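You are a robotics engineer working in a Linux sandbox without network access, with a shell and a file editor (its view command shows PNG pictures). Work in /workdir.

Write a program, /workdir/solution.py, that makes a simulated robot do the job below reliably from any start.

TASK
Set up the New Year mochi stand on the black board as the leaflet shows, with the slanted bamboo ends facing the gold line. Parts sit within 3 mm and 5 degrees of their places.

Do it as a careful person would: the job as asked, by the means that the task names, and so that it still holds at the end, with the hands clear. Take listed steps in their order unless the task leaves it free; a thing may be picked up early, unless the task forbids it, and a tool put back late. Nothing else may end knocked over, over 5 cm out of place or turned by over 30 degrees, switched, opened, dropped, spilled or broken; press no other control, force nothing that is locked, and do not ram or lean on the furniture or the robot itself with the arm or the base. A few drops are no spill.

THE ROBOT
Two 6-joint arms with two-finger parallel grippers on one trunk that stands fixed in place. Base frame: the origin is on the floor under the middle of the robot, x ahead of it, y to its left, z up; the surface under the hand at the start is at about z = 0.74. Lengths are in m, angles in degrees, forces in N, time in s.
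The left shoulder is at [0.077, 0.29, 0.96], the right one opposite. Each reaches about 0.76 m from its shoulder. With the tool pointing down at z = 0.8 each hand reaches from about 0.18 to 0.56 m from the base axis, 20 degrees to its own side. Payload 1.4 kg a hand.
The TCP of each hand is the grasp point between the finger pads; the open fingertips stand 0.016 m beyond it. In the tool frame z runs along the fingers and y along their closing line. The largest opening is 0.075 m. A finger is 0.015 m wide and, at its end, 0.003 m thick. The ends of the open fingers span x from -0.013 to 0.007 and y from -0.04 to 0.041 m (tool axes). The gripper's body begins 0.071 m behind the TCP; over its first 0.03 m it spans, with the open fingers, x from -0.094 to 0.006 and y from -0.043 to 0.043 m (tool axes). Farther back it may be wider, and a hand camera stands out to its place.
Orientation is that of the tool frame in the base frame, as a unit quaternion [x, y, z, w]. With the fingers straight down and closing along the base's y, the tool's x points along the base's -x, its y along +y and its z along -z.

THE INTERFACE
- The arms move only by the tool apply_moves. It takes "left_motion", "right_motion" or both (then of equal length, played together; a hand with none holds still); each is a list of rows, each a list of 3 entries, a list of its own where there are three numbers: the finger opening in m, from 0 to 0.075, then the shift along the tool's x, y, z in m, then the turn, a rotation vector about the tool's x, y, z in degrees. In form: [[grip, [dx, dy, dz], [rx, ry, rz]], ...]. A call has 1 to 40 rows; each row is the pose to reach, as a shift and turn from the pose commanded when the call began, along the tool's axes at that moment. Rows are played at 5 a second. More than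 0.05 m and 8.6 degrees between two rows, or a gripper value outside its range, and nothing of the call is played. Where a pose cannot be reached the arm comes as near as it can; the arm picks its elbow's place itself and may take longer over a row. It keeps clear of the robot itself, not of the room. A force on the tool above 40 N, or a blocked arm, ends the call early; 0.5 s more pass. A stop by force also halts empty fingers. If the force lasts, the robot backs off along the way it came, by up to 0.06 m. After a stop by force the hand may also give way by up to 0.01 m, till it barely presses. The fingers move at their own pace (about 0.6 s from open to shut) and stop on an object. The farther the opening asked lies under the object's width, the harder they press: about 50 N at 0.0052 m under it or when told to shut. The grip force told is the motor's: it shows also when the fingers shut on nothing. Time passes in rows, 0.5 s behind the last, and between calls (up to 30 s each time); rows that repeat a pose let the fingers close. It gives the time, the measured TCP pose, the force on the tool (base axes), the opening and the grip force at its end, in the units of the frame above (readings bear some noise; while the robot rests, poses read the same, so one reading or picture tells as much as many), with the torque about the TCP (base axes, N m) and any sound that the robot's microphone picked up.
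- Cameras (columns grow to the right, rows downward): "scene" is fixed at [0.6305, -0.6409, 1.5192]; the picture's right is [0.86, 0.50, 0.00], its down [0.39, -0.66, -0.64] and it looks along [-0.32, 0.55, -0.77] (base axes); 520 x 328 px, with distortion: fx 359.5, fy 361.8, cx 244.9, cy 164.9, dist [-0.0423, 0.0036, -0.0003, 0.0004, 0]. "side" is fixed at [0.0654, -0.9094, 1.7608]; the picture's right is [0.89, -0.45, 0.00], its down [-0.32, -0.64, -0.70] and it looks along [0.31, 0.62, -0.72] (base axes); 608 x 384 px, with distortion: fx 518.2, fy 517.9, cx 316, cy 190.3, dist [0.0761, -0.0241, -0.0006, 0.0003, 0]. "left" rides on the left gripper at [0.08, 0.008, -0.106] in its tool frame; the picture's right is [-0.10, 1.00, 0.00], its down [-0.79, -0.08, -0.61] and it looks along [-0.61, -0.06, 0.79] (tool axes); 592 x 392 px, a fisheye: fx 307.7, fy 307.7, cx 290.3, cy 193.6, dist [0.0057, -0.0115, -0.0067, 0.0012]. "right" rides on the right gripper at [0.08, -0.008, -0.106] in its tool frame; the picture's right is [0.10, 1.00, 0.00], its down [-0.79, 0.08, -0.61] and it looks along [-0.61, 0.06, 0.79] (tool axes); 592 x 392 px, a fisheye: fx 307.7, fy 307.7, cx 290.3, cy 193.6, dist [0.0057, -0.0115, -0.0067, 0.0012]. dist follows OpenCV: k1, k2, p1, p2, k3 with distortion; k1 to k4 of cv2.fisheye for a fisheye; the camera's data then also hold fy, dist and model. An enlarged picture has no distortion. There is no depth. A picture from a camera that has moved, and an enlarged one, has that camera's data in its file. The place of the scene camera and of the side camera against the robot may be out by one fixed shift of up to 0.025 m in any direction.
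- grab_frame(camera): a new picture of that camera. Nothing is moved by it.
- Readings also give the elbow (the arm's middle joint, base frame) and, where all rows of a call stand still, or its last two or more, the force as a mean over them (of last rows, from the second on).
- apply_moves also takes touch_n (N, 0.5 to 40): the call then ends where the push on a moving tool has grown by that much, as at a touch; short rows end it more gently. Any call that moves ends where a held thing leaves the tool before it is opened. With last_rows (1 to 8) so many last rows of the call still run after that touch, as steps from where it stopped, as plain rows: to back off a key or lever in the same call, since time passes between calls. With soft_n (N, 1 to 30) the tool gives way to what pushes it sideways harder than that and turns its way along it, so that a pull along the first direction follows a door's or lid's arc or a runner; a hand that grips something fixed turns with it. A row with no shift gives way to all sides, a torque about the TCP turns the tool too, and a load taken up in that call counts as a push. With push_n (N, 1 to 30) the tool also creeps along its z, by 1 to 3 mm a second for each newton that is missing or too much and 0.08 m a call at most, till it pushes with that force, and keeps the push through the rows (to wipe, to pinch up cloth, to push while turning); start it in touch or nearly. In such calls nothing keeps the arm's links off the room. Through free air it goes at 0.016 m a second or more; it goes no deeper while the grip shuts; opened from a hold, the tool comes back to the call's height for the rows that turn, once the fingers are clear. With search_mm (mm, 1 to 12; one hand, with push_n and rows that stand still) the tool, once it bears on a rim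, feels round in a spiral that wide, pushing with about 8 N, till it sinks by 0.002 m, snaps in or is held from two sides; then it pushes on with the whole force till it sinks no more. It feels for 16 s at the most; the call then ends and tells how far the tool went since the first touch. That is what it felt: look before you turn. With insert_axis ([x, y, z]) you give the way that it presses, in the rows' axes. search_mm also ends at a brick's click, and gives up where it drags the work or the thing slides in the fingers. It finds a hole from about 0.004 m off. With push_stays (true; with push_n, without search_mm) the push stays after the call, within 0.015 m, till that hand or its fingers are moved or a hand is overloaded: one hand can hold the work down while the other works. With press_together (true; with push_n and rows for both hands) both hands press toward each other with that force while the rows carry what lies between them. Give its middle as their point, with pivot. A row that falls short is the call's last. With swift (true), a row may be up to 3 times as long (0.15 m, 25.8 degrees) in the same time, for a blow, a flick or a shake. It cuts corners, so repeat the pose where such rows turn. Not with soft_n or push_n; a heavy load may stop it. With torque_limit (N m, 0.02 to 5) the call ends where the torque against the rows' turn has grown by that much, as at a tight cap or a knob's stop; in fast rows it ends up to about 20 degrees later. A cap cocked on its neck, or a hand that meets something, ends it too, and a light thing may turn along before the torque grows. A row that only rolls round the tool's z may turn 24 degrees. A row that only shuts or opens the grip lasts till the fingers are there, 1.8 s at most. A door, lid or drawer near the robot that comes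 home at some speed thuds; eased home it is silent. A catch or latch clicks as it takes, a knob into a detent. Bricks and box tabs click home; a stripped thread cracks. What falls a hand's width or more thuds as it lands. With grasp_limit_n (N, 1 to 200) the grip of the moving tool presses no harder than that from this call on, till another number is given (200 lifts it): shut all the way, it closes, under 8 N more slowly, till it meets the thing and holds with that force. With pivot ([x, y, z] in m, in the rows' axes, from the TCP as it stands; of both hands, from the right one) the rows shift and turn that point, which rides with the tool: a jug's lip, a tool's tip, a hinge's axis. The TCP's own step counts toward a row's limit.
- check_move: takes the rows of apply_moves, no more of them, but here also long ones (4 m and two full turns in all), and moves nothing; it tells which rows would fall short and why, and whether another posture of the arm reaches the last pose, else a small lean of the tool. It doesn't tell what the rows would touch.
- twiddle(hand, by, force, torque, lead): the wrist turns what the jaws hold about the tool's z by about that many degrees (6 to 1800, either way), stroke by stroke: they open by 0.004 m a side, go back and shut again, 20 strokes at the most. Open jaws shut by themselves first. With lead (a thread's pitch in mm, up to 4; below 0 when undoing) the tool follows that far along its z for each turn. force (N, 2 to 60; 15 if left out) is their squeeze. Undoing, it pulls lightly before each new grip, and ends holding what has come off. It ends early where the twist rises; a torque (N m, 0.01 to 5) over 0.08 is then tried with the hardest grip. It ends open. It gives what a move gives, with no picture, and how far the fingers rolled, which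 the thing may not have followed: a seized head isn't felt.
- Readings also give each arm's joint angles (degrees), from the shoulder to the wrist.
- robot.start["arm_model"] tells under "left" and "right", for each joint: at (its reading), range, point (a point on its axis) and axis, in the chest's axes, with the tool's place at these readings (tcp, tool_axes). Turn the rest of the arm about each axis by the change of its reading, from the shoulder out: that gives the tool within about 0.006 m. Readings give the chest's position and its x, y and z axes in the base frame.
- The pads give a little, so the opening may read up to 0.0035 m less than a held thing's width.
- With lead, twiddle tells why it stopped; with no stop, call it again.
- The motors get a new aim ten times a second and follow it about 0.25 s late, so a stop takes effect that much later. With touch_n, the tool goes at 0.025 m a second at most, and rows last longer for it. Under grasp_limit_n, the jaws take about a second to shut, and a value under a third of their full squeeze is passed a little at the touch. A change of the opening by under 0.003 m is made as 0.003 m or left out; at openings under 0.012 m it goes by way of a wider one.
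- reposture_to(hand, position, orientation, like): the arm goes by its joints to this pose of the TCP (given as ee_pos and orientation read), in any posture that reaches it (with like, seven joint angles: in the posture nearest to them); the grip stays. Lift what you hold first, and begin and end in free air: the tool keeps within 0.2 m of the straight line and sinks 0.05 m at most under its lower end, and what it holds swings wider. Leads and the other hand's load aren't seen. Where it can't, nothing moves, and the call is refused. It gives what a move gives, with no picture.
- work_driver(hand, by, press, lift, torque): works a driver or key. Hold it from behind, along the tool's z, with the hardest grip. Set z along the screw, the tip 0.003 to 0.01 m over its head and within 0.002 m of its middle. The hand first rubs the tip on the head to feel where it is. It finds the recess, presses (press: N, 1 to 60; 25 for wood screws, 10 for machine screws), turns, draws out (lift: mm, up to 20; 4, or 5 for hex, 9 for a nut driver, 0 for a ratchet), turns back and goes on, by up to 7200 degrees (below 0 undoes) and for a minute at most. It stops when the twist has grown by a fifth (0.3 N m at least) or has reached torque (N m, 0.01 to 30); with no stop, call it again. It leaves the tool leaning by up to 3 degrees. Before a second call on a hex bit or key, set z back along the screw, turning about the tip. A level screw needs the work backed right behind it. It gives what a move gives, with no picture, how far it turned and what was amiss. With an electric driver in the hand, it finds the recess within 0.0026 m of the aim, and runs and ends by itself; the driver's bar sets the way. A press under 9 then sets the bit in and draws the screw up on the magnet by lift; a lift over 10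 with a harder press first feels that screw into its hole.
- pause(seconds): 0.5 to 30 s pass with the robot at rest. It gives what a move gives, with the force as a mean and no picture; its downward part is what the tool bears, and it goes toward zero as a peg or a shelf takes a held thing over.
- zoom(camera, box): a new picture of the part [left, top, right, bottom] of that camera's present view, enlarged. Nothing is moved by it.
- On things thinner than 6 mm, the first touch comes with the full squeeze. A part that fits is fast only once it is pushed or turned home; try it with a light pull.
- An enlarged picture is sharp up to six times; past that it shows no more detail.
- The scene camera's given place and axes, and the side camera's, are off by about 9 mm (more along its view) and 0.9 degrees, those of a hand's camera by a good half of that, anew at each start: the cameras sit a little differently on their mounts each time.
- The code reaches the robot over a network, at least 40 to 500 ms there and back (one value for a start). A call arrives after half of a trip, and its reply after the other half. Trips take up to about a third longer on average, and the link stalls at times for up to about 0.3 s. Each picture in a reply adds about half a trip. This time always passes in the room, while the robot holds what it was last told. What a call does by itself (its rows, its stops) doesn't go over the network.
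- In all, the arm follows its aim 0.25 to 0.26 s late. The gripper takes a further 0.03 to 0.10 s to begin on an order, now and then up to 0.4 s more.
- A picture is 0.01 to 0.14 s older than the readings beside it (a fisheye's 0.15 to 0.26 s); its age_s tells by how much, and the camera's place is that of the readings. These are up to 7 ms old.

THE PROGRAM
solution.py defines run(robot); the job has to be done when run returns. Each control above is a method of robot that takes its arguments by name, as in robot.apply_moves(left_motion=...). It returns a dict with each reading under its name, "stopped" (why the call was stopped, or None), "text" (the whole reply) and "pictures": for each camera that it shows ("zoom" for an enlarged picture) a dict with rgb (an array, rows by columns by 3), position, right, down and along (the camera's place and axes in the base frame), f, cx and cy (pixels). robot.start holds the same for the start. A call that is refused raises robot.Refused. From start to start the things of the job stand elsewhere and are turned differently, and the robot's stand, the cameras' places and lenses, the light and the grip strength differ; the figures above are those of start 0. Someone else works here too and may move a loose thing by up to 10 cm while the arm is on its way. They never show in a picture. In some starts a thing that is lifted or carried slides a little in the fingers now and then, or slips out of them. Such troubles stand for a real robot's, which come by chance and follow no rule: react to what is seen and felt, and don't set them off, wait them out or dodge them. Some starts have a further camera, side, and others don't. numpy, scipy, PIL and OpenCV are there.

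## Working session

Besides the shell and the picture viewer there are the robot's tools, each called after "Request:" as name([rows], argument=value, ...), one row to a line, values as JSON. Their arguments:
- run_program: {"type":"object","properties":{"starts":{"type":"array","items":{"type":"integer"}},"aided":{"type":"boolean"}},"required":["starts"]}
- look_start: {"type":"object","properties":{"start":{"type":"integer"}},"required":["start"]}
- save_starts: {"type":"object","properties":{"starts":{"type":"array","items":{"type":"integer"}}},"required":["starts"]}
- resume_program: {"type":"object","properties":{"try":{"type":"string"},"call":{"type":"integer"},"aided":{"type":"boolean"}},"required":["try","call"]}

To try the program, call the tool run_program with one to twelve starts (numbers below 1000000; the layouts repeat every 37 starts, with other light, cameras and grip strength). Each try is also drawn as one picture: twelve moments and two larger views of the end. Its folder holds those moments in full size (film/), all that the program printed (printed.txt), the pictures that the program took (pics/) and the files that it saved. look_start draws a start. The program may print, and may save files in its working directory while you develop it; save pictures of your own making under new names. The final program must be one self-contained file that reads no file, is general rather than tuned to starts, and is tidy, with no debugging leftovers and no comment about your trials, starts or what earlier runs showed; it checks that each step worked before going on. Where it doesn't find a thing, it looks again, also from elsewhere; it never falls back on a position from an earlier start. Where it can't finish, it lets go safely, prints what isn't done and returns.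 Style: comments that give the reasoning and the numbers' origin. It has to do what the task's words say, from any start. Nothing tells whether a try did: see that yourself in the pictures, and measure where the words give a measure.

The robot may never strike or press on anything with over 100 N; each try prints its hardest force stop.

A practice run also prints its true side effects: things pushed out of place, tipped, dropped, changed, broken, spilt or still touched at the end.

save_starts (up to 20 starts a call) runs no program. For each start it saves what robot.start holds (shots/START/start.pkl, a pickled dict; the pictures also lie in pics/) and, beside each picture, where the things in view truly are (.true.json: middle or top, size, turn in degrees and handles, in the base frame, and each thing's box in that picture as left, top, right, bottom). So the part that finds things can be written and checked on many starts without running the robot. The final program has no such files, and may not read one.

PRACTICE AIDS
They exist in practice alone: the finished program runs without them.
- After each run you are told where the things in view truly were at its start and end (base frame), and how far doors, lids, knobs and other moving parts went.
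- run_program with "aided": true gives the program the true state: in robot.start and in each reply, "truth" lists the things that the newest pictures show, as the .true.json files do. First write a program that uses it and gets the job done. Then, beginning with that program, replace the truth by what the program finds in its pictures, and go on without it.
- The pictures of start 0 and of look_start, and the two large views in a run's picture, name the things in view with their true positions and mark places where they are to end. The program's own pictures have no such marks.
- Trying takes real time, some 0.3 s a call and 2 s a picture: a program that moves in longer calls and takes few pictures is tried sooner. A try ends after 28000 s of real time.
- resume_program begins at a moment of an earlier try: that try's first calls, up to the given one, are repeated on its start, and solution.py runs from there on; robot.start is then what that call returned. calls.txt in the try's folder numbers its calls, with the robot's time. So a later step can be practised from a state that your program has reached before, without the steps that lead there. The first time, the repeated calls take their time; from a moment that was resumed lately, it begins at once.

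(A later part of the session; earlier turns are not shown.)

```bash
cd /workdir && cat src/90_job.py
```

```text
# ---------------------------------------------------------------- the job

# Poses of the tool as (ahead, outward, height, heading inward, lean), well above all that stands on the table.
PARK = 0.22, 0.52, 0.99, -50, 0
TOURS = ([(0.30, 0.44, 0.99, -10, 5), (0.36, 0.38, 1.0, 0, 27), (0.36, 0.12, 1.0, 15, 27), (0.31, 0.16, 0.99, 10, 5)],
         [(0.26, 0.30, 0.98, 25, -5), (0.38, 0.24, 1.02, -30, 25), (0.38, 0.42, 1.02, 35, 25), (0.27, 0.05, 0.98, -15, 0)])
ACCEPTED = 0.67  # of the 3 mm and 5 degrees allowed; the rest is left for the error of measuring, up to 1 mm
LET_GO = 3 * MM  # over its place, for a part that needs no pushing in: the arm's corrections must not drag it
CAGE = 3.5 * MM  # the fan's play between the fingers as it is let go
SOFT_GRIP = 0.8  # the fingers close on a mochi to this share of its width at most; there it presses back with under 5 N


def lookout(arm, ahead, outward, height, heading, lean):
    R = turn(2, arm.kin.sign * heading * DEG) @ turn(1, -lean * DEG) @ FINGERS_DOWN
    return pose(R, (ahead, -arm.kin.sign * outward, height))


def tolerances(x, y, z, degrees):
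    return np.array([x * MM, y * MM, z * MM] + [degrees * DEG] * 3)


class Job:
    def __init__(self, robot):
        self.arms = [Arm(robot, side) for side in ("left", "right")]
        self.scene = Scene(self.arms)
        self.eyes = Eyes(robot, self.scene)
        self.troubles = Trouble, robot.Refused
        self.setbacks = 0  # since a part was last taken up

    # Getting about

    def move(self, arm, motion, *arguments):
        """Runs a motion. A soft load that settles in the grip is taken for a lost one; if it is still there, the motion goes on."""
        for _ in range(3):
            stopped = motion(*arguments)
            self.scene.carry_loads()
            if stopped and "left the tool" in stopped:
                arm.await_fingers()
            for hand in self.arms:
                if hand.load and not hand.feels_load():
                    raise Lost(hand.load, "has slipped out of the fingers")
                if hand.load and abs(hand.width - hand.closed_to) > 5 * MM:
                    self.find_load(hand)
                    raise Trouble(f"the {hand.load.name} has slid far in the fingers")
            if not stopped:
                return
            if "left the tool" not in stopped:
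                break
        raise Trouble(f"the {arm.side} arm: {stopped}")

    def go(self, arm, *tools):
        """Goes to the first of these poses to which there is a clear way."""
        def travel():
            way = next(filter(None, (self.scene.way(arm, arm.joints_for(T)) for T in tools)), None)
            return arm.travel(*way) if way else "no clear way"

        if arm.astray:
            arm.reposture(arm.tool())
        arm.drift = np.eye(4)
        self.move(arm, travel)

    def go_to_look(self, arm, *tools):
        arm.grip = arm.grip if arm.load else OPEN
        self.go(arm, *tools)

    def go_to_best(self, arm, viewpoints):
        self.go_to_look(arm, *(T for _, T in sorted(viewpoints, key=lambda viewpoint: viewpoint[0])[:10]))

    def park(self, arm):
        if np.linalg.norm(offset(arm.tool(), lookout(arm, *PARK))[:3]) > 0.03:
            self.go(arm, lookout(arm, *PARK))

    # Looking round

    def tour(self, poses):
        views = []
        for arm in self.arms:
            self.park(arm.other)
            for where in poses:
                self.go_to_look(arm, lookout(arm, *where))
                views.append(self.eyes.whole(arm))
        return views

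    def survey(self):
        """Looks over the table for all that isn't known; if something stays hidden, from other places too."""
        scene, views = self.scene, []
        for poses in TOURS:
            views += self.tour(poses)
            if scene.board.pose is None and not self.eyes.calibrate(views):
                continue
            if scene.leaflet.pose is None:
                self.eyes.find_leaflet(views, poses is TOURS[-1])
            # The plainest colours first: what is known can't be taken for something else.
            for part in sorted(scene.parts, key=lambda part: part.patch.colour is IS_DARK):
                found = part.pose is None and self.eyes.find(part, views)
                if found:
                    self.note(part, found.pose)
            if all(thing.pose is not None for thing in (scene.leaflet, *scene.parts)):
                return
        for thing in scene.board, scene.due():
            if thing.pose is None:
                self.setbacks += 2
                raise Trouble(f"the {thing.name} is nowhere to be seen")

    def note(self, part, T):
        if part is self.scene.fan and T[2, 0] > 0.9:  # its faces look alike, so the upper one is taken for its front
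            T = T @ standing(0, 0, 0, np.pi)
        part.pose, part.lost, hand = T, False, self.scene.hand_with(part)
        if hand:
            hand.hold = inv(hand.tool()) @ T
        elif part is self.scene.fan and lean_of(T) < 15 * DEG and not self.scene.on_board(part):
            self.scene.holder.pose = standing(*T[:2, 3], TABLE_Z, yaw_of(T))

    def find_again(self, part):
        """Looks from above, with one hand and then the other, round the place where a lost part was last."""
        last = apply(part.pose, part.middle)
        part.pose = None
        for arm in sorted(self.arms, key=lambda arm: arm.kin.sign * last[1]):
            self.park(arm.other)
            places = self.scene.viewpoints(arm, np.array([[*last[:2], BOARD_Z]]), 0.36)
            places = [(cost + lean_of(-T), T) for cost, T in places if T[2, 3] > 0.95]
            if places:
                self.go_to_best(arm, places)
                view = self.eyes.whole(arm)
                found = self.eyes.find(part, [view], last)
                if found and sureness(found) > GOOD:
                    part.pose, seen = found.pose, None
                    if part.name == "orange":  # only enlarged does its leaf tell which way up it is
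                        seen = self.eyes.measure(part, [view], spread(2, 2, 7, 10), part.tumbled(found.pose))
                    return self.note(part, found.pose if seen is None else seen)

    def watch(self, arm, part):
        """Brings a free hand's camera before a part, and before the face of the fan, whose own hand sees it edge-on."""
        points = apply(part.pose, part.points[::len(part.points) // 24 + 1])
        facing = 3 * part.pose[:3, 0] * (part is self.scene.fan)
        self.go_to_best(arm, [(cost - abs(unit(points.mean(0) - (T @ arm.seat())[:3, 3]) @ facing), T)
                              for distance in (0.23, 0.3) for cost, T in self.scene.viewpoints(arm, points, distance, [part])])

    def look(self, arms, part, spread, guesses=None, needs_board=False):
        """Measures a part from where these hands are; over the board, against the board. None if it doesn't show."""
        views = [self.eyes.whole(arm) for arm in arms]
        if self.scene.on_board(part):
            views = [view for view in views if self.eyes.see_board(view)] or ([] if needs_board else views)
        return self.eyes.measure(part, views, spread, guesses and guesses(part.pose)) if views else None

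    def see_load(self, arm, watchers):
        """Measures how a hand holds its load, which may have slid down by some 16 mm and tipped between the pads.
        Tells whether it was seen."""
        part, tool, known = arm.load, arm.tool(), arm.hold
        if part.sink:
            # A posy's stalks are in the hand's shadow and the fan is flat between the pads, so these keep their heading.
            likely = spread(2, 3, 3, 0.7 if part.turns == 1 else 3)
        else:
            pads = pose(np.c_[np.cross(tool[:3, 1], UP), tool[:3, 1], UP], apply(tool, FINGERTIPS * 2 / 3))
            arm.hold = arm.first_hold
            likely = spread_about(tool @ arm.hold, pads, (1.2, 0.5, 2.5), (4, 3, 3 if part.turns == 1 else 1))
        if part.soft:
            narrowing = (arm.width + 2 * MM) / np.ptp(part.box[:, 0])  # the pads give by 2 mm
            part.shape = squashed(part.free_shape, inv(arm.hold)[:3, 1], narrowing)
        seen = self.look(watchers, part, likely, lambda T: [shifted(T, -drop * MM * UP) for drop in (0, 8, 16)],
                         needs_board=arm in watchers)
        if seen is not None and not part.sink and watchers == [arm]:
            # A round outline tells its direction well but not its distance; that follows from its sliding only downward.
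            middle, expected = apply(seen, part.middle), apply(arm.tool() @ arm.first_hold, part.middle)
            sight = middle - (arm.tool() @ arm.seat())[:3, 3]
            seen = shifted(seen, sight * ((expected - middle)[:2] @ sight[:2]) / (sight[:2] @ sight[:2]))
        self.note(part, arm.tool() @ known if seen is None else seen)
        return seen is not None

    def find_load(self, arm):
        """Measures a load that the fingers have caught by a thinner piece, as a posy by its stalks, turning it."""
        part = arm.load
        guesses = [shifted(part.pose, -drop * MM * UP) @ standing(0, 0, 0, yaw * DEG)
                   for drop in (30, 15, 45, 60) for yaw in (0, -25, 25)]
        seen = self.look([arm], part, spread(3, 5, 4, 15), lambda _: guesses)
        self.note(part, guesses[0] if seen is None else seen)
        arm.closed_to, arm.first_hold = arm.width, arm.hold

    # Taking

    def close_in(self, part, move, trusting=False):
        """Brings an open hand round a part, with a look before and after. Tells whether the part was as expected."""
        arm, planned, is_fan = move.arm, part.pose, part is self.scene.fan
        arm.grip = opening_for(move.width)
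        self.go(arm, stand_off(part, part.pose, part.pose @ move.grip))
        # From afar, the heading of a posy or of the orange is easily mistaken; edge-on, the fan's can't be bettered.
        yaws = range(0, 360, 30) if part.turns == 1 and not is_fan else [0]
        lean = 0.7 if lean_of(planned) < 4 * DEG else 5
        seen = self.look([arm], part, spread(3, 2, lean, 1.5 if is_fan else 10),
                         lambda T: [T @ standing(0, 0, 0, yaw * DEG) for yaw in yaws])
        if seen is not None:
            self.note(part, seen)
        elif self.scene.hand_with(part):  # seen a moment ago; edge-on, it may not stand out
            trusting = True
        else:
            raise Lost(part, "isn't where it was")
        if not near(part.pose, planned, 8, 8):
            return False
        self.move(arm, arm.approach, part.pose @ move.grip)
        seen = self.look([arm], part, spread(1.5, 1.5, 0.7, 1))
        if seen is not None and near(seen, part.pose, 5, 8):
            self.note(part, seen)
        elif not trusting:
            self.back_off(arm, part)
            return False
        return True

    def back_off(self, arm, part):
        self.move(arm, arm.line, stand_off(part, part.pose, arm.tool()), 0.05)

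    def close_softly(self, arm, width, squeeze):
        """A mochi gives by 2 mm for each newton, and the fingers go on in steps of 3 mm whenever they feel well under their
        limit. So they close in one call, which lasts till they rest, and then get the lowest limit, which keeps them there."""
        for attempt in range(3):
            arm.set_grip(width + 5 * MM, grasp_limit_n=squeeze)
            if attempt:  # they have stalled early, with their tips rubbing on what is below
                self.move(arm, arm.line, shifted(arm.tool(), 1.5 * MM * UP), 0.004)
            arm.set_grip(SOFT_GRIP * width, 10)
            if arm.width < width - 2.5 * MM:
                break
        arm.set_grip(arm.grip, 1, grasp_limit_n=1)

    def grasp(self, part, move):
        arm = move.arm
        arm.settle(part.pose @ move.grip, FINGERTIPS, tolerances(2.5, 2.5, 1.7, 4), 2)
        if part.soft:
            self.close_softly(arm, move.width, part.squeeze)
        else:
            arm.set_grip(0, 10 if part.squeeze < 8 else 3, grasp_limit_n=part.squeeze)  # under 8 N they close slowly
        if not (arm.feels_load() and 0.7 * move.width - 2 * MM < arm.width < move.width + 4 * MM):
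            width = arm.width
            arm.set_grip(opening_for(move.width))
            self.back_off(arm, part)
            raise Trouble(f"the fingers closed to {width / MM:.0f} mm on the {part.name}")
        # The fingers centre the part between them, and lay the fan flat.
        hold = inv(arm.tool()) @ part.pose
        if part is self.scene.fan:
            hold = pose(rotm(np.cross((hold @ move.grip)[:3, 1], (0, 1, 0)))) @ hold
        arm.hold = arm.first_hold = shifted(hold, (0, -(hold @ move.grip)[1, 3], 0))
        arm.load, arm.span, arm.closed_to = part, move.width, arm.width
        part.done, self.setbacks = False, 0

    def take(self, part, direct):
        """Lifts a part; returns the move planned for it."""
        for attempt in range(5):
            move = self.scene.plan(part, direct)
            arm = move.arm
            self.park(arm.other)
            try:
                if self.close_in(part, move, trusting=attempt >= 2):  # from the grip, the hand may hide too much of it
                    self.grasp(part, move)
                    self.move(arm, arm.line, shifted(arm.tool(), (0.045 if part is self.scene.fan else 0.03) * UP), 0.04)
                    return move
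            except self.troubles:
                part.doubt(arm, move.grip)
                raise
        raise Lost(part, "is seen somewhere else each time")

    # Putting

    def deliver(self, part, move, direct):
        """Carries a held part to the move's goal and leaves it there. One that has slid may need a new plan."""
        for _ in range(5):
            arm = move.arm
            self.park(arm.other)
            self.go(arm, *self.stagings(move))
            watchers = [arm]
            if part is self.scene.fan or not self.see_load(arm, watchers):
                self.watch(arm.other, part)
                watchers = [arm.other] if move.taker else [arm, arm.other]
                if not self.see_load(arm, watchers) and (move.sink or move.taker):
                    if part is self.scene.parts[0]:  # while the board is bare, it may have been moved
                        self.scene.board.pose = None
                    raise Trouble(f"the {part.name} or its place doesn't show as it should")
            if not near(inv(arm.hold), move.grip, 7, 6):
                move = self.scene.plan(part, direct)
            elif move.taker:
                self.hand_over(part, move)
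                move = self.scene.plan(part)
            else:
                self.put(part, move, watchers)
                return self.check(part, watchers)
        raise Trouble(f"the {part.name} doesn't get to its place")

    def stagings(self, move):
        """Poses of the tool for the end of a carry, the best first. The fan's slot is only 12 mm from the dish,
        too near for a fast arm, so the fan stops farther back or, if that is too far for the arm, higher up."""
        arm, hover = move.arm, 0 if move.taker else move.sink + HOVER
        shifts = [(0.012, 0, hover), (0, 0, hover + 0.07)] if arm.load is self.scene.fan and move.sink else []
        tools = [shifted(move.goal, shift) @ inv(arm.hold) for shift in shifts + [(0, 0, hover)]]
        tools = [T for T in tools if arm.room(arm.joints_for(T)) > 0]
        return sorted(tools, key=lambda T: -min(arm.room(arm.joints_for(T)), 14 * DEG))

    def hand_over(self, part, move):
        if not any(self.close_in(part, move.taker, trusting) for trusting in (False, True)):
            raise Trouble(f"the other hand doesn't get to the {part.name}")
        self.grasp(part, move.taker)
        self.release(move.arm)

    def put(self, part, move, watchers):
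        """Lowers a held part onto or into the move's goal, and lets go once it is there."""
        arm, sink, board = move.arm, move.sink, self.scene.board
        place = inv(board.pose) @ move.goal
        across = 0.7 if sink or self.scene.on_board(part) else 5
        tolerance = tolerances(across, across, 3 if sink else 1.7, 2)

        def goal(height):
            return shifted(board.pose @ place, height * UP)

        def tool(height):
            return goal(height) @ inv(arm.hold)

        def miss(height):
            return offset(arm.tool() @ arm.hold, goal(height))

        for leeway in 2, 2, 3, 5:
            for _ in range(2):
                if not near(arm.tool(), tool(sink + HOVER), 5, 4):
                    self.move(arm, arm.line, tool(sink + HOVER), 0.03)
                    self.see_load(arm, watchers)
            if sink:
                self.move(arm, arm.approach, tool(sink + 6 * MM))
                if miss(sink)[2] > MM:
                    arm.settle(tool(max(miss(0)[2], sink + 3 * MM)), arm.hold[:3, 3], tolerance, 4)
                # A deep place is entered in two stages, so that a foot that has missed it is never pressed down hard.
                for aim, enough in [(sink - 9 * MM, sink - 5.5 * MM)] * (sink > 12 * MM) + [(-4 * MM, 1.6 * MM)]:
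                    self.move(arm, arm.line, tool(aim), 0.01)
                    if miss(0)[2] > enough:
                        self.move(arm, arm.stir, tool(aim - 2 * MM))
                    if miss(0)[2] > enough:
                        break
                self.see_load(arm, watchers)
                # The ledges in the mouths hold a part 4 mm up or more.
                arrived = miss(0)[2] < 2.6 * MM and np.linalg.norm(miss(0)[:2]) < 6 * MM
            else:
                self.move(arm, arm.approach, tool(LET_GO + MM))
                if miss(LET_GO)[2] > 8 * MM and not self.scene.on_board(part):  # it hangs lower than thought, and has landed
                    return self.release(arm, shifted(part.pose, -miss(0)[2] * UP))
                arm.settle(tool(LET_GO), arm.hold[:3, 3], tolerance, 4)
                arrived = np.all(np.abs(miss(LET_GO)) < leeway * tolerance)
            if arrived:
                return self.release(arm, goal(0))
        self.move(arm, arm.line, tool(sink + HOVER), 0.03)
        raise Trouble(f"the {part.name} won't go into its place")

    def release(self, arm, T=None):
        part, arm.load = arm.load, None
        part.pose, part.shape = part.pose if T is None else T, part.free_shape
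        if part.sink:
            arm.relax()
        if part is self.scene.fan and self.scene.in_slot():
            self.stand_fan_up(arm, inv(arm.hold), arm.span)
        arm.set_grip(opening_for(arm.span), grasp_limit_n=50)
        self.back_off(arm, part)

    def stand_fan_up(self, arm, grip, width):
        """With its foot at the back of the slot, the fan falls forward by 3 degrees. So between nearly shut fingers it is
        tipped back by 2 degrees, which levers the foot to the front wall, and then brought upright against that wall."""
        arm.set_grip(width + CAGE, 4)
        for back in (6, -2.5) if width < 5 * MM else ():
            self.move(arm, arm.line, self.scene.fan.pose @ pose(p=(back * MM, 0, 0)) @ grip, 0.008)

    def steady_fan(self):
        """Stands up a fan that leans forward or back in its slot, without lifting it."""
        fan, move = self.scene.fan, self.scene.steadying()
        arm = move.arm
        self.park(arm.other)
        if self.close_in(fan, move, trusting=True):
            fan.pose = move.goal
            self.stand_fan_up(arm, move.grip, move.width)
            arm.set_grip(opening_for(move.width))
            self.back_off(arm, fan)
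        self.watch(arm.other, fan)
        self.check(fan, self.arms)

    # Checking

    def check(self, part, watchers):
        """Measures a part that has been let go. After three tries the margin is given up, after six the trying."""
        seen = self.look(watchers, part, spread(2, 1.5, 1.5, 3), needs_board=True)
        if seen is None:
            self.watch(watchers[0], part)
            seen = self.look(watchers[:1], part, spread(3, 1.5, 3, 5), needs_board=True)
        if seen is None:
            raise Lost(part, "isn't where it was let go")
        self.note(part, seen)
        if self.scene.on_board(part) and part is self.scene.due():
            part.tries, part.miss = part.tries + 1, self.scene.misplacement(part, seen)
            part.done = part.miss < (ACCEPTED if part.tries < 4 else 1 if part.tries < 7 else 3)

    def inspect(self):
        """A last look at the stand from both sides, and a closer one at what seems amiss. Tells whether all is in place."""
        scene = self.scene
        points = np.array([apply(part.pose, part.middle) for part in scene.parts])
        for arm in self.arms:
            self.park(arm)
        for arm in self.arms:
            self.go_to_best(arm, [(cost - 2 * lean_of(-T), T) for cost, T in scene.viewpoints(arm, points, 0.28, scene.parts)
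                                  if arm.kin.sign * (scene.board.pose - T @ arm.seat())[1, 3] > 0.12])
        views = [self.eyes.whole(arm) for arm in self.arms]
        for view in views:
            self.eyes.see_board(view)
        doubtful = [part for part in scene.parts if not self.stays(part, self.eyes.measure(part, views, spread(2, 1.5, 1.5, 3)))]
        for part in doubtful:
            arm = self.arms[int(part.pose[1, 3] < 0)]
            self.park(arm.other)
            self.watch(arm, part)
            seen = self.look([arm], part, spread(3, 1.5, 1.5, 5))
            if not self.stays(part, seen):
                part.done = False
                if seen is None:
                    raise Lost(part, "is no longer in its place")
                self.note(part, seen)
        return scene.due() is None

    def stays(self, part, seen):
        """Whether a placed part is still in its place. Little shows of one that carries others; they speak for it."""
        covered = self.scene.topmost(part) is not part
        if seen is None:
            return covered
        return self.scene.misplacement(part, seen) < (3 if part.miss >= 1 else 1.5 if covered else 1)

    # The whole job

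    def advance(self):
        """One step toward the finished stand. Tells whether it is finished."""
        scene, due = self.scene, self.scene.due()
        held = next((arm.load for arm in self.arms if arm.load), None)
        lost = next((part for part in scene.parts if part.lost and part.pose is not None), None)
        if scene.board.pose is None:
            self.survey()
        elif held:
            direct = held is due and self.setbacks < 2
            self.deliver(held, scene.plan(held, direct), direct)
        elif lost:
            self.find_again(lost)
        elif due is None:
            return self.inspect()
        elif due.pose is None:
            self.survey()
        elif due is scene.fan and scene.tipped_in_slot() and due.tries % 3:
            self.steady_fan()
        else:
            part = scene.topmost(due)
            try:
                move = self.take(part, part is due)
            except NoGrip:
                part = scene.hindrance(part)
                move = self.take(part, False)
            self.deliver(part, move, part is due)
        return False

    def recover(self, trouble):
        """Takes note of what a trouble tells, and draws the hands away from the table."""
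        self.setbacks += 1
        if isinstance(trouble, Lost) and not self.scene.hand_with(trouble.part):
            trouble.part.lost, trouble.part.done = True, False
        for arm in self.arms:
            if arm.load and not arm.feels_load():
                arm.load.lost, arm.load.shape, arm.load = True, arm.load.free_shape, None
            T = shifted(arm.tool(), 0.03 * (UP if arm.load else unit(UP - arm.tool()[:3, 2])))
            if arm.tool()[2, 3] < 0.9 and arm.room(arm.joints_for(T)) > 0:
                arm.line(T, 0.04)

    def set_down(self, arm):
        """Leaves a part that can't be placed where it is safe or, if it can't get there, on whatever is under it."""
        part = arm.load
        with contextlib.suppress(*self.troubles):
            move = self.scene.way_out(part)
            self.go(arm, *self.stagings(move))
            self.put(part, move, [arm])
        if arm.load:
            heights = np.arange(0, 0.3, 2 * MM)
            gaps = distances(apply(part.pose, part.points) - heights[:, None, None] * UP, 0, self.scene.bodies([part]))
            arm.line(shifted(arm.tool(), -heights[np.argmax(gaps.min(1) < 0)] * UP), 0.02)
            self.release(arm)

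    def work(self):
        """Does the job, or as much of it as it can, and clears the hands. Returns what isn't done."""
        finished, reason = False, "too many tries"
        for _ in range(60):
            try:
                finished = self.advance()
            except self.troubles as trouble:
                reason = str(trouble)
                with contextlib.suppress(*self.troubles):
                    self.recover(trouble)
            if finished or self.setbacks > 5:
                break
        for arm in sorted(self.arms, key=lambda arm: arm.load is not None):
            with contextlib.suppress(*self.troubles):
                if arm.load:
                    self.set_down(arm)
                self.park(arm)
        left = [part.name for part in self.scene.parts if not part.done or part.miss >= 1]
        return [f"not in its place: {', '.join(left)}"] * bool(left) + [f"not finished: {reason}"] * (not finished)


def run(robot):
    print("; ".join(Job(robot).work()) or "The mochi stand is set up.")
```

```bash
cd /workdir && export PYTHONPATH=$PYTHONPATH:/workdir/tmp && cat tmp/f5.py && python3 tmp/f5.py 031 | head -150
```

```text
import glob,re,pickle,sys
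for d in sorted(glob.glob('runs/02[1-9]_start*')+glob.glob('runs/03*_start*')):
    if len(sys.argv)>1 and d[5:8] not in sys.argv[1].split(','): continue
    L=open(d+'/log.txt').read().split('\n'); out=[]; on=False
    for l in L:
        if l.startswith('PLAN'):
            on='fan' in l and 'handover' not in l
            if on: out.append('\n   PUT '+l.split()[4]+' '+l.split('>')[1].split()[0])
        if l.startswith('NOTE steady'): on=True; out.append('\n   STEADY')
        if l.startswith('INSPECT'): on=False
        if on and 'stir' in l: out.append('stir')
        if on and 'SEATED' in l: out.append(l.strip()[7:])
        m=re.search(r'PEEK fan tilt \((\d+), \[([\d.-]+), ([\d.-]+)',l)
        if m and on: out.append('%s(%d,%d)'%(m[1],(round(float(m[2])*1000)-18+25)%50-25,(round(float(m[3])*1000)-5+25)%50-25))
        if on and 'MISPLACED' in l: out.append('=> '+l.split()[-1])
    print(d[5:],' '.join(out))
031_start38 
   PUT left 51/18 stir stir [-1.2 0.3 -0.2 | -0.9 0.4 0.2] => 1.34 
   PUT left 50/18 stir [-0.5 0.2 -0.3 | -0.8 0.5 0.1] => 0.94 
   PUT left 50/18 stir [-1.3 -0.2 -0.3 | -0.2 -0.1 -0.6] => 0.43 
   PUT left 50/18 stir [-0.4 -0.0 -0.2 | -0.4 0.4 0.2] => 0.69 
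   PUT left 54/18 stir [-0.9 0.5 -0.3 | -1.1 0.3 -0.0] => 0.71 
   PUT left 54/18 [-0.6 -0.1 -0.0 | -1.6 0.2 0.1] => 0.80
031_start42 
031_start44 
   PUT right 40/39 [0.0 1.3 0.6 | 0.2 0.0 0.2] => 1.12 
   PUT right 45/42 [0.1 0.9 0.2 | -0.1 -0.0 0.5] => 0.66 
   PUT right 40/40 [0.0 1.3 0.3 | 0.6 0.4 -0.1] => 0.67 
   PUT right 40/40 stir [0.0 1.3 0.5 | 0.1 0.2 -0.1] => 0.88 
   PUT right 40/40 [0.1 1.0 0.5 | 0.1 0.0 0.1] => 0.75 
   PUT right 40/40 stir [0.0 1.4 0.4 | 0.2 0.0 0.3] => 0.51
031_start47 
   PUT right 59/55 stir [1.1 -0.1 -0.2 | 0.0 -0.1 0.0] => 0.97 
   PUT right 40/37 [-0.4 1.1 0.6 | 0.1 0.3 0.2] => 1.09 
   PUT right 50/40 [-0.4 1.5 0.5 | 0.2 0.4 -0.6] => 1.22 
   PUT right 40/37 [-0.7 1.1 0.8 | 0.5 0.4 -0.2] => 0.94 
   PUT right 45/42 [-0.0 1.0 0.6 | 0.4 0.0 0.2] => 1.53 
   PUT right 45/42 [-0.3 1.1 0.5 | 0.6 0.2 -0.1] => 0.89
031_start48 
   PUT left 65/23 stir [0.6 0.3 -0.3 | -0.5 -0.3 0.7] => 1.37 
   PUT left 65/24 stir [0.6 0.1 -0.0 | -0.0 0.1 -0.4] => 1.11 
   PUT left 65/24 [0.2 0.3 0.1 | -0.5 -0.3 -0.7] => 0.45 
   PUT left 65/24 stir [0.6 0.2 -0.1 | -0.3 -0.3 -0.0] => 0.28 
   PUT left 65/24 stir stir stir stir 
   PUT left 64/26 stir stir [0.6 0.2 -0.3 | -0.2 -0.1 0.4] => 0.38
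031_start49 
   PUT left 75/14 stir [0.2 0.2 -0.4 | -0.9 -0.6 -0.1] => 1.49 
   PUT left 50/18 [-0.6 0.3 -0.1 | -0.2 0.2 -0.0] => 1.17 
   PUT left 50/18 [-0.0 0.7 -0.2 | 0.5 -0.0 -0.3] => 0.69 
   PUT left 50/18 stir [-0.7 0.5 0.2 | -0.8 0.2 0.2] => 0.88 
   PUT left 54/18 [-0.4 -0.1 0.0 | -0.8 0.2 0.2] => 1.02 
   PUT left 50/18 [-0.0 0.4 0.3 | -0.6 0.2 0.1] => 0.81
```

```bash
cd /workdir && export PYTHONPATH=$PYTHONPATH:/workdir/tmp && cat src/30_arm.py; cat exp/hook.py; cat exp/x1.py
```

```text
# The arm's errors, with what is known of them beforehand (mean, spread). They were identified by
# watching the board from many postures. The offsets and the camera's seat change at every start.
OFFSET, GIVE, BACKLASH, SEAT, STAND = (slice(n, n + 6) for n in range(0, 30, 6))
ERROR_MEAN = np.r_[np.zeros(6),
                   np.array([0, -0.04, -0.015, -0.19, -0.3, -0.12]) * DEG,   # per N m on the joint
                   np.array([-0.19, -0.05, 0, 0, -0.07, -0.06]) * DEG,
                   np.zeros(6),
                   np.array([0, 0, 0, 0, -1.0 * DEG, 0])]
ERROR_SPREAD = np.r_[np.array([0.5, 0.6, 0.6, 2.5, 2.5, 2.5]) * DEG,
                     np.array([0.02, 0.02, 0.02, 0.1, 0.1, 0.1]) * DEG,
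                     np.full(6, 0.07 * DEG),
                     [5 * MM] * 3, [0.5 * DEG] * 3,
                     [2 * MM] * 3, [0.3 * DEG] * 3]
STIFFNESS = np.array([80.0, 80, 80, 10, 10, 10])  # N m per radian of lag, from the force readings
OPEN = 0.075


def camera_seat(sign):
    """The hand camera in the tool frame, as the task gives it; columns: right, down, along."""
    axes = np.array([[0.0978 * sign, -0.7867, -0.6096], [0.9952, 0.0775 * sign, 0.0596 * sign], [0, -0.6125, 0.7905]])
    return pose(Rotation.from_matrix(axes).as_matrix(), (0.08, -0.008 * sign, -0.106))


class Arm:
    """Moves one arm in true joint angles, making up for its friction and for the errors of its readings."""

    def __init__(self, robot, side):
        self.robot, self.side, self.other = robot, side, None
        self.kin = Kinematics(robot.start, side)
        self.errors = ERROR_MEAN.copy()
        self.drift = np.eye(4)  # what the calibration leaves over in the present posture, as a look at the board tells
        self.grip = OPEN
        self.load, self.span, self.closed_to = None, None, None  # a held part, its width in the grip, and the reading of that
        self.hold, self.first_hold = None, None  # its pose in the tool frame, now and as it was taken
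        self.read(robot.start)
        self.aim, self.way, self.astray = self.q.copy(), np.zeros(6), True

    def read(self, reply):
        side = self.side
        self.reported = pose(Rotation.from_quat(reply[side + "_orientation"]).as_matrix(), reply[side + "_ee_pos"])
        self.width, self.squeeze = reply[side + "_gripper_width"], reply[side + "_grasp_force"]
        # Joint readings are rounded to 0.1 degrees; the tool's place, read to 0.1 mm, refines them.
        q = np.array(reply[side + "_joint angles"])[JOINTS] * DEG
        weight = 1 / np.array([1e-4] * 3 + [6e-4] * 3)
        J = np.vstack([self.kin.jacobian(q, self.reported[:3, 3]) * weight[:, None], np.eye(6) / 5e-4])
        miss = np.r_[offset(self.reported, self.kin.forward(q)) * weight, np.zeros(6)]
        self.q = q + np.linalg.lstsq(J, miss, rcond=None)[0]

    # The error model. Errors may be a stack, for the calibration's derivatives.

    def slack(self, q, lag, errors):
        """True minus read joint angles: the gears give, and take up their play, with the torque they carry."""
        torque = STIFFNESS * lag - self.kin.weight_torque(q)
        return (errors[..., OFFSET] + errors[..., GIVE] * torque
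                + errors[..., BACKLASH] * np.tanh(torque / (0.002 * STIFFNESS)))

    def stand(self, errors):
        return nudged(pose(p=self.kin.base), errors[..., STAND]) @ pose(p=-self.kin.base)

    def seat(self, errors=None):
        return nudged(camera_seat(self.kin.sign), (self.errors if errors is None else errors)[..., SEAT])

    def joints(self):
        return self.q + self.slack(self.q, self.aim - self.q, self.errors)

    def tool(self, joints=None):
        return self.drift @ self.stand(self.errors) @ self.kin.forward(self.joints() if joints is None else joints)

    def joints_for(self, T):
        return self.kin.inverse(inv(self.drift @ self.stand(self.errors)) @ T)

    def room(self, joints):
        return self.kin.room(joints - self.errors[OFFSET])

    def lag(self, q, way):
        """How far a joint that turns this way comes to rest behind its aim; measured, about 0.25 degrees scatter."""
        load = np.abs(self.kin.weight_torque(q))
        band = np.array([0.48, 0.4, 0.9, 0.55, 0.52, 0.8]) + np.array([0, 0.12, 0, 0.5, 2.6, 0]) * load
        return (np.array([0, -0.32, -0.1, -0.2, 0, 0]) + way * band) * DEG

    def aim_for(self, joints, way):
        lag = self.lag(joints, way)
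        return joints - self.slack(joints, lag, self.errors) + lag

    # Motion

    def reposture(self, T):
        """A move to an absolute pose, after which the aim is known again."""
        self.aim = self.aim_for(self.joints_for(T), 0)
        T = self.kin.forward(self.aim)
        self.read(self.robot.reposture_to(hand=self.side, position=T[:3, 3].tolist(),
                                          orientation=Rotation.from_matrix(T[:3, :3]).as_quat().tolist(),
                                          like=np.insert(self.aim / DEG, 2, 0).tolist()))
        self.way, self.astray = np.zeros(6), False

    def play(self, aims, **options):
        """Sends joint aims as rows, split to keep within a row's limits. Returns why it was stopped, if it was."""
        rows = [self.aim]
        for aim in aims:
            step = offset(self.kin.forward(aim), self.kin.forward(rows[-1]))
            parts = int(max(np.linalg.norm(step[:3]) / 0.046, np.linalg.norm(step[3:]) / (8 * DEG))) + 1
            rows += list(np.linspace(rows[-1], aim, parts + 1)[1:])
        for first in range(1, len(rows), 40):
            steps = inv(self.kin.forward(self.aim)) @ self.kin.forward(np.array(rows[first:first + 40]))
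            motion = [[float(self.grip), T[:3, 3].tolist(), (rotv(T[:3, :3]) / DEG).tolist()] for T in steps]
            reply = self.robot.apply_moves(**{self.side + "_motion": motion}, **options)
            self.aim = rows[first:first + 40][-1]
            stopped = reply["stopped"] or ("short by" in reply["text"] and "a row fell short")
            for arm in self, self.other:
                arm.read(reply)
                if stopped:  # that resets the commands of both arms
                    arm.aim, arm.way, arm.astray = arm.q.copy(), np.zeros(6), "now the measured one" not in stopped
            if stopped:
                return stopped
        return None

    def follow(self, path, rest=0):
        """Runs through true joint angles, each aim led by the lag; a joint with nothing to do is left alone."""
        if self.room(np.asarray(path)).min() < -3 * DEG:
            raise Trouble("the way leads out of the arm's reach")
        at, aim, aims = self.joints(), self.aim, []
        start, way = at, self.way
        surplus = aim - self.aim_for(at, way)  # the friction here beyond the model; it fades within a few degrees
        for goal in path:
            turns = np.abs(goal - at) > 0.04 * DEG
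            surplus = np.where(turns & (np.sign(goal - at) != way), 0, surplus)
            way, at = np.where(turns, np.sign(goal - at), way), np.where(turns, goal, at)
            aim = np.where(turns, self.aim_for(goal, way) + surplus * np.exp(-np.abs(at - start) / (3 * DEG)), aim)
            aims.append(np.clip(aim, self.kin.low + 0.1 * DEG, self.kin.high - 0.1 * DEG))
        self.way = way
        return self.play(aims + aims[-1:] * rest)

    def travel(self, corners, speed, rest=3):
        """Goes through joint angles, from the first, easing in and out."""
        gone = np.r_[0, np.cumsum(np.abs(np.diff(corners, axis=0) * (1, 1, 1, 0.7, 0.7, 0.7)).max(1))]
        along = gone[-1] * eased(int(gone[-1] / speed * 5) + 2)
        return self.follow(np.array([np.interp(along, gone, angles) for angles in np.transpose(corners)]).T, rest)

    def straight(self, A, B, speed):
        """Joint angles along the straight way from A to B, five a second. A stretched arm turns its joints
        far for a short way; a joint's turn counts as the arc of a 0.2 m lever."""
        step = offset(B, A)
        length = max(np.linalg.norm(step[:3]), 0.2 * np.abs(self.joints_for(B) - self.joints_for(A)).max())
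        return self.joints_for(nudged(A, eased(int(length / speed * 5) + 2)[:, None] * step))

    def line(self, T, speed):
        return self.follow(self.straight(self.tool(), T, speed), rest=2)

    def stir(self, T):
        """Two shrinking level circles round T: a part that has caught on its mouth's ledge finds the way in."""
        left = np.linspace(1, 0, 17)[:, None]
        circles = 2.5 * MM * np.sqrt(left) * turn(2, 4 * np.pi * left[:, 0])[:, 0]
        return self.follow(self.joints_for(shifted(T, circles)), rest=2)

    def nudge(self, goal, point, tolerance):
        """One small correction of the tool, judged at a point of it. Every joint that moves adds its scatter,
        twice as much if it has to reverse, so the set of joints that promises the least error is taken."""
        at, tool = self.joints(), self.tool()
        miss = offset(goal @ pose(p=point), tool @ pose(p=point)) / tolerance
        J = self.kin.jacobian(at, apply(self.kin.forward(at), point)) / tolerance[:, None]
        best, least = None, np.inf
        for chosen in itertools.product((0, 1), repeat=6):
            if any(chosen):
                step = np.linalg.lstsq(J * chosen, miss, rcond=None)[0]
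                scatter = chosen * np.where(np.sign(step) == self.way, 0.12, 0.24) * DEG * (1, 1.5, 1.5, 1, 1, 1)
                cost = np.sum((miss - J @ step) ** 2) + np.sum((J * scatter) ** 2)
                if cost < least:
                    best, least = step, cost
        return self.follow([at + best], rest=3)

    def settle(self, goal, point, tolerance, tries=6):
        """Corrects until the point is within the tolerances (three shifts, three turns) of its goal."""
        for _ in range(tries):
            if np.all(np.abs(offset(goal @ pose(p=point), self.tool() @ pose(p=point))) < tolerance):
                break
            self.nudge(goal, point, tolerance)

    def approach(self, T):
        """A straight move whose last 25 mm are slow: that lands within a millimetre, where a fast one overshoots by two."""
        start = self.tool()
        slow = nudged(T, offset(start, T) * min(1, 0.025 / np.linalg.norm(start[:3, 3] - T[:3, 3])))
        return self.follow(np.vstack([self.straight(start, slow, 0.06), self.straight(slow, T, 0.012)]), rest=2)

    def feels_load(self):
        """Empty fingers shut all the way, where the thinnest part reads 2 mm, or rest at their opening with under 0.7 N."""
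        return self.width > 1.2 * MM and (self.squeeze > 1 or 0 < self.grip < self.width - 2 * MM)

    def relax(self):
        """Stops pressing, so that the hand doesn't start forward and drag its load as the fingers open."""
        self.way = np.zeros(6)
        return self.play([self.aim_for(self.joints(), self.way)] * 3)

    def set_grip(self, opening, rows=2, **options):
        self.grip = opening
        return self.play([self.aim] * rows, **options)

    def await_fingers(self):
        """Under a low limit the fingers close slowly."""
        for _ in range(5):
            before = self.width
            self.play([self.aim] * 2)
            if abs(self.width - before) < 0.5 * MM:
                break


def eased(rows):
    share = np.linspace(0, 1, rows + 1)[1:]
    return (share + share ** 2 * (3 - 2 * share)) / 2


import pickle, time, traceback
_L={'f':None,'r':None,'views':[], 'job':None}
def _log(*a):
    _L['f'].write(' '.join(str(x) for x in a)+'\n'); _L['f'].flush()
def _v6(d): return '[%s | %s]'%(' '.join('%.1f'%(x/MM) for x in d[:3]),' '.join('%.1f'%(x/DEG) for x in d[3:]))
class _Logged:
    def __init__(s,robot): s.r=robot; s.start=robot.start; s.Refused=robot.Refused; s.n=0; s.t=0; s.truth=None; s.f=open('calls_text.txt','w')
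    def __getattr__(s,name):
        def call(**kw):
            s.n+=1; r=getattr(s.r,name)(**kw); s.t=r.get('time_s',s.t); s.last=r
            if r.get('pictures') and name=='grab_frame': s.truth=r.get('truth')
            s.f.write(f'--- {s.n} {name} '+' '.join(f'{k}={len(v)} rows, last {np.round(np.r_[v[-1][0],v[-1][1],v[-1][2]],4).tolist()}' if k.endswith('motion') else f'{k}={v}' for k,v in kw.items())+'\n'+r['text']+'\n'); s.f.flush()
            if r.get('stopped'): _log('   !! stopped',s.n,r['stopped'])
            for l in r['text'].split('\n'):
                if 'sound' in l.lower() or 'hear' in l.lower() or 'short by' in l: _log('   !!',s.n,l[:200])
            return r
        return call
_TN={'pedestal':('wooden pedestal',0),'dish':('offering dish',0),'large mochi':('large round mochi',0),'small mochi':('small round mochi',0),'orange':('little orange',90),'fan':('paper fan',90),'posy':('bamboo posy',90)}
def _truth(part,T):
    """estimate minus truth, both relative to the board"""
    tr=_L['r'].truth; sc=_L['job'].scene
    if not tr or part.name not in _TN: return ''
    for t in tr:
        if t['name']=='lacquer board': _L['B']=standing(t['centre'][0]-.006,t['centre'][1],.762,(t['yaw']+90)*DEG)
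    c=[t for t in tr if t['name']==_TN[part.name][0]]
    if not c or 'B' not in _L: return ''
    E=_L['B']@inv(sc.board.pose)@T; mid=apply(E,np.array([0,0,part.box[:,2].max()/2]))
    t=min(c,key=lambda t:np.linalg.norm(np.array(t['centre'])-mid))
    return 'est-truth %.1f %.1f z%.1f yaw %.1f lean %.1f/%s'%(*((mid-t['centre'])[:2]/MM),(E[2,3]-t['foot_top_z'][0])/MM,wrap(yaw_of(E)-(t['yaw']+_TN[part.name][1])*DEG,2*np.pi/part.turns)/DEG if part.turns<5 else 0,lean_of(E)/DEG,t.get('tilt'))
def _wrap(cls,name,before=None,after=None):
    if not hasattr(cls,name): return
    old=getattr(cls,name)
    def new(self,*a,**k):
        if before: before(self,*a,**k)
        r=old(self,*a,**k)
        if after: after(r,self,*a,**k)
        return r
    setattr(cls,name,new)
def _at(): return '@%d t%.0f'%(_L['r'].n,_L['r'].t)
_fit0=fit
def fit(views,shape,T,spread,*a):
    f=_fit0(views,shape,T,spread,*a); _L['fit']=f; _L['guess']=T; return f
def _keep(view):
    sc=_L['job'].scene
    _L['views'].append(dict(n=_L['r'].n,side=view.arm.side,pic={k:v for k,v in list(_L['r'].last['pictures'].values())[0].items()},q=view.q,lag=view.lag,opening=view.opening,camera=view.camera,tool=view.tool(),errors=view.arm.errors.copy(),drift=view.arm.drift,
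        poses=[t.pose for t in (sc.board,sc.leaflet,sc.holder,*sc.parts)],other=(view.arm.other.q,view.arm.other.aim,view.arm.other.width,view.arm.other.errors.copy()),truth=_L['r'].truth,hold=view.arm.hold if view.arm.load else None))
_wrap(Eyes,'whole',after=lambda r,s,*a,**k:_keep(r)); _wrap(Eyes,'close_up',after=lambda r,s,*a,**k:_keep(r))
_wrap(Eyes,'calibrate',after=lambda r,s,v:_log('calibrated',r,[len(x) for x in s.calibration.records.values()],len(s.calibration.tips),_at()))
_wrap(Eyes,'find',after=lambda r,s,p,v,*a,**k:_log('  find',p.name,len(v),'none' if r is None else 'q%.2f n%d (%.3f %.3f %.0f) %s'%(r.quality,r.count,*r.pose[:2,3],yaw_of(r.pose)/DEG,_truth(p,r.pose))))
_wrap(Eyes,'see_board',after=lambda r,s,v:_log('  board',r,'q%.2f n%d'%(_L['fit'].quality,_L['fit'].count),'seen',_v6(offset(_L['fit'].pose,_L['guess'])),'drift',_v6(offset(v.arm.drift@s.scene.board.pose,s.scene.board.pose))))
_wrap(Eyes,'measure',after=lambda r,s,p,*a,**k:_log('  measure',p.name,_at(),'q%.2f n%d'%(_L['fit'].quality,_L['fit'].count),'NONE' if r is None else _v6(offset(r,p.pose))+' '+_truth(p,r)))
def _plan(m,s,p,*a,**k):
    d=lambda T:'%d/%d'%(lean_of(-T)/DEG,m.arm.room(m.arm.joints_for(T))/DEG)
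    _log('PLAN',p.name,_at(),m.arm.side,'cost %.1f'%m.cost,d(p.pose@m.grip),'held' if s.hand_with(p) else '','>',d(m.goal@m.grip),'goal',np.round((inv(s.board.pose)@m.goal)[:3,3]/MM).tolist(),'handover' if m.taker else '')
_wrap(Scene,'plan',after=_plan)
_wrap(Arm,'approach',after=lambda r,s,T,*a,**k:_log('  approach',_at(),_v6(offset(s.tool(),T))))
_wrap(Arm,'nudge',after=lambda r,s,g,p,t:_log('  nudge',_v6(offset(s.tool()@pose(p=p),g@pose(p=p)))))
_wrap(Arm,'set_grip',after=lambda r,s,o,*a,**k:_log('  grip',_at(),'%.1f -> %.1f mm %.1f N'%(o/MM,s.width/MM,s.squeeze)))
_wrap(Scene,'misplacement',after=lambda r,s,p,*a:_log('  MISPLACED',p.name,'%.2f'%r))
_wrap(Arm,'feels_load',after=lambda r,s:r or _log('  feels',r,'%.1f mm %.1f N'%(s.width/MM,s.squeeze)))
_wrap(Job,'watch',after=lambda r,s,a,p:_log('  watch',_at(),a.side,'face %.2f'%abs(unit(apply(p.pose,p.middle)-(a.tool()@a.seat())[:3,3])@p.pose[:3,0])))
_wrap(Job,'release',before=lambda s,a,T=None:T is not None and _log('  SEATED',_v6(offset(a.tool()@a.hold,T))))
_wrap(Job,'steady_fan',before=lambda s:_log('NOTE steady'))
_L['moves']=[]
def _f0(s,path,*a,**k): _L['m']=dict(n=_L['r'].n,side=s.side,q0=s.q.copy(),at0=s.joints(),aim0=s.aim.copy(),way0=s.way.copy(),path=np.array(path),errors=s.errors.copy(),by=traceback.extract_stack(limit=3)[0].name,load=s.load and s.load.name)
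def _f1(r,s,path,*a,**k): _L['moves'].append(dict(_L['m'],q1=s.q.copy(),at1=s.joints(),aim1=s.aim.copy(),way1=s.way.copy(),stopped=r))
_wrap(Arm,'follow',_f0,_f1)
_wrap(Job,'__init__',after=lambda r,s,robot:_L.update(job=s))
_T0=Trouble.__init__
def _T(self,*a): _log('TROUBLE',_at(),*a); _T0(self,*a)
Trouble.__init__=_T
_run0=run
def run(robot):
    _L['f']=open('log.txt','w'); _L['r']=_Logged(robot)
    try: _run0(_L['r'])
    except Exception: _log(traceback.format_exc()); print('EXC',traceback.format_exc().split('\n')[-2][-70:])
    _log('END',_at(),'cpu %.0f'%time.process_time())
    pickle.dump((_L['views'],{k:v for k,v in robot.start.items() if k!='pictures'}),open('views.pkl','wb')); pickle.dump(_L['moves'],open('moves.pkl','wb'))
def _snap():
    j=_L['job']; sc=j.scene
    S=dict(n=_L['r'].n,arms=[{k:(sc.parts.index(v) if k=='load' and v is not None else v) for k,v in a.__dict__.items() if k not in('robot','kin','other')} for a in j.arms],
           things=[{k:v for k,v in t.__dict__.items() if k in('pose','lost','done','tries','doubts')} for t in (sc.board,sc.leaflet,sc.holder,*sc.parts)])
    _L.setdefault('snaps',[]).append(pickle.loads(pickle.dumps(S))); pickle.dump(_L['snaps'],open('snaps.pkl','wb'))
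_wrap(Scene,'plan',before=lambda *a,**k:_snap()); _wrap(Job,'watch',before=lambda *a,**k:_snap())
_T1=Trouble.__init__
def _T2(self,*a): _snap(); _T1(self,*a)
Trouble.__init__=_T2
_wrap(Arm,'stir',after=lambda r,s,T:_log('  stir',_at(),_v6(offset(s.tool(),shifted(T,6*MM*UP)))))
_wrap(Job,'inspect',before=lambda s:_log('INSPECT',_at()))
def _peek(r,s,o,*a,**k):
    sc=_L['job'].scene
    if sc.fan.pose is not None and sc.due() is sc.fan and sc.on_board(sc.fan) and o>0:
        t=[t for t in _L['r'].grab_frame(camera=s.other.side).get('truth') or [] if t['name']=='paper fan']
        _log('  PEEK fan tilt',t and (t[0]['tilt'],t[0]['centre']))
_wrap(Arm,'set_grip',after=_peek)
_wrap(Arm,'await_fingers',after=lambda r,s:_log('  await',_at(),'%.1f mm %.1f N'%(s.width/MM,s.squeeze)))

def _work(job):
    sc=job.scene; job.survey()
    def attempt(f):
        try: f()
        except job.troubles as t:
            with contextlib.suppress(*job.troubles): job.recover(t)
    def cycle(part,direct):
        sc.due=lambda:part
        held=sc.hand_with(part)
        if part.lost and part.pose is not None and not held: job.find_again(part)
        if part.pose is None: return
        job.deliver(part,sc.plan(part,direct) if held else job.take(part,direct),direct)
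    for part in sc.parts[2:4]:
        for i in range(2): attempt(lambda:cycle(part,False))
    for i in range(6):
        attempt(lambda:cycle(sc.fan,True))
        if sc.fan.pose is None: break
        if sc.in_slot():
            _L['r'].pause(seconds=5); _peek(None,job.arms[0],1); _peek(None,job.arms[1],1)
    return ['experiment']
Job.work=_work
_wrap(Arm,'line',after=lambda r,s,T,v:v==0.008 and _log('  sway',_at(),_v6(offset(s.tool(),T))))
_wrap(Arm,'relax',before=lambda s:_L.update(T=s.tool()),after=lambda r,s:_log('  relax',_at(),_v6(offset(s.tool(),_L['T'])),np.round(_L['r'].last[s.side+'_contact_force'],1)))
```

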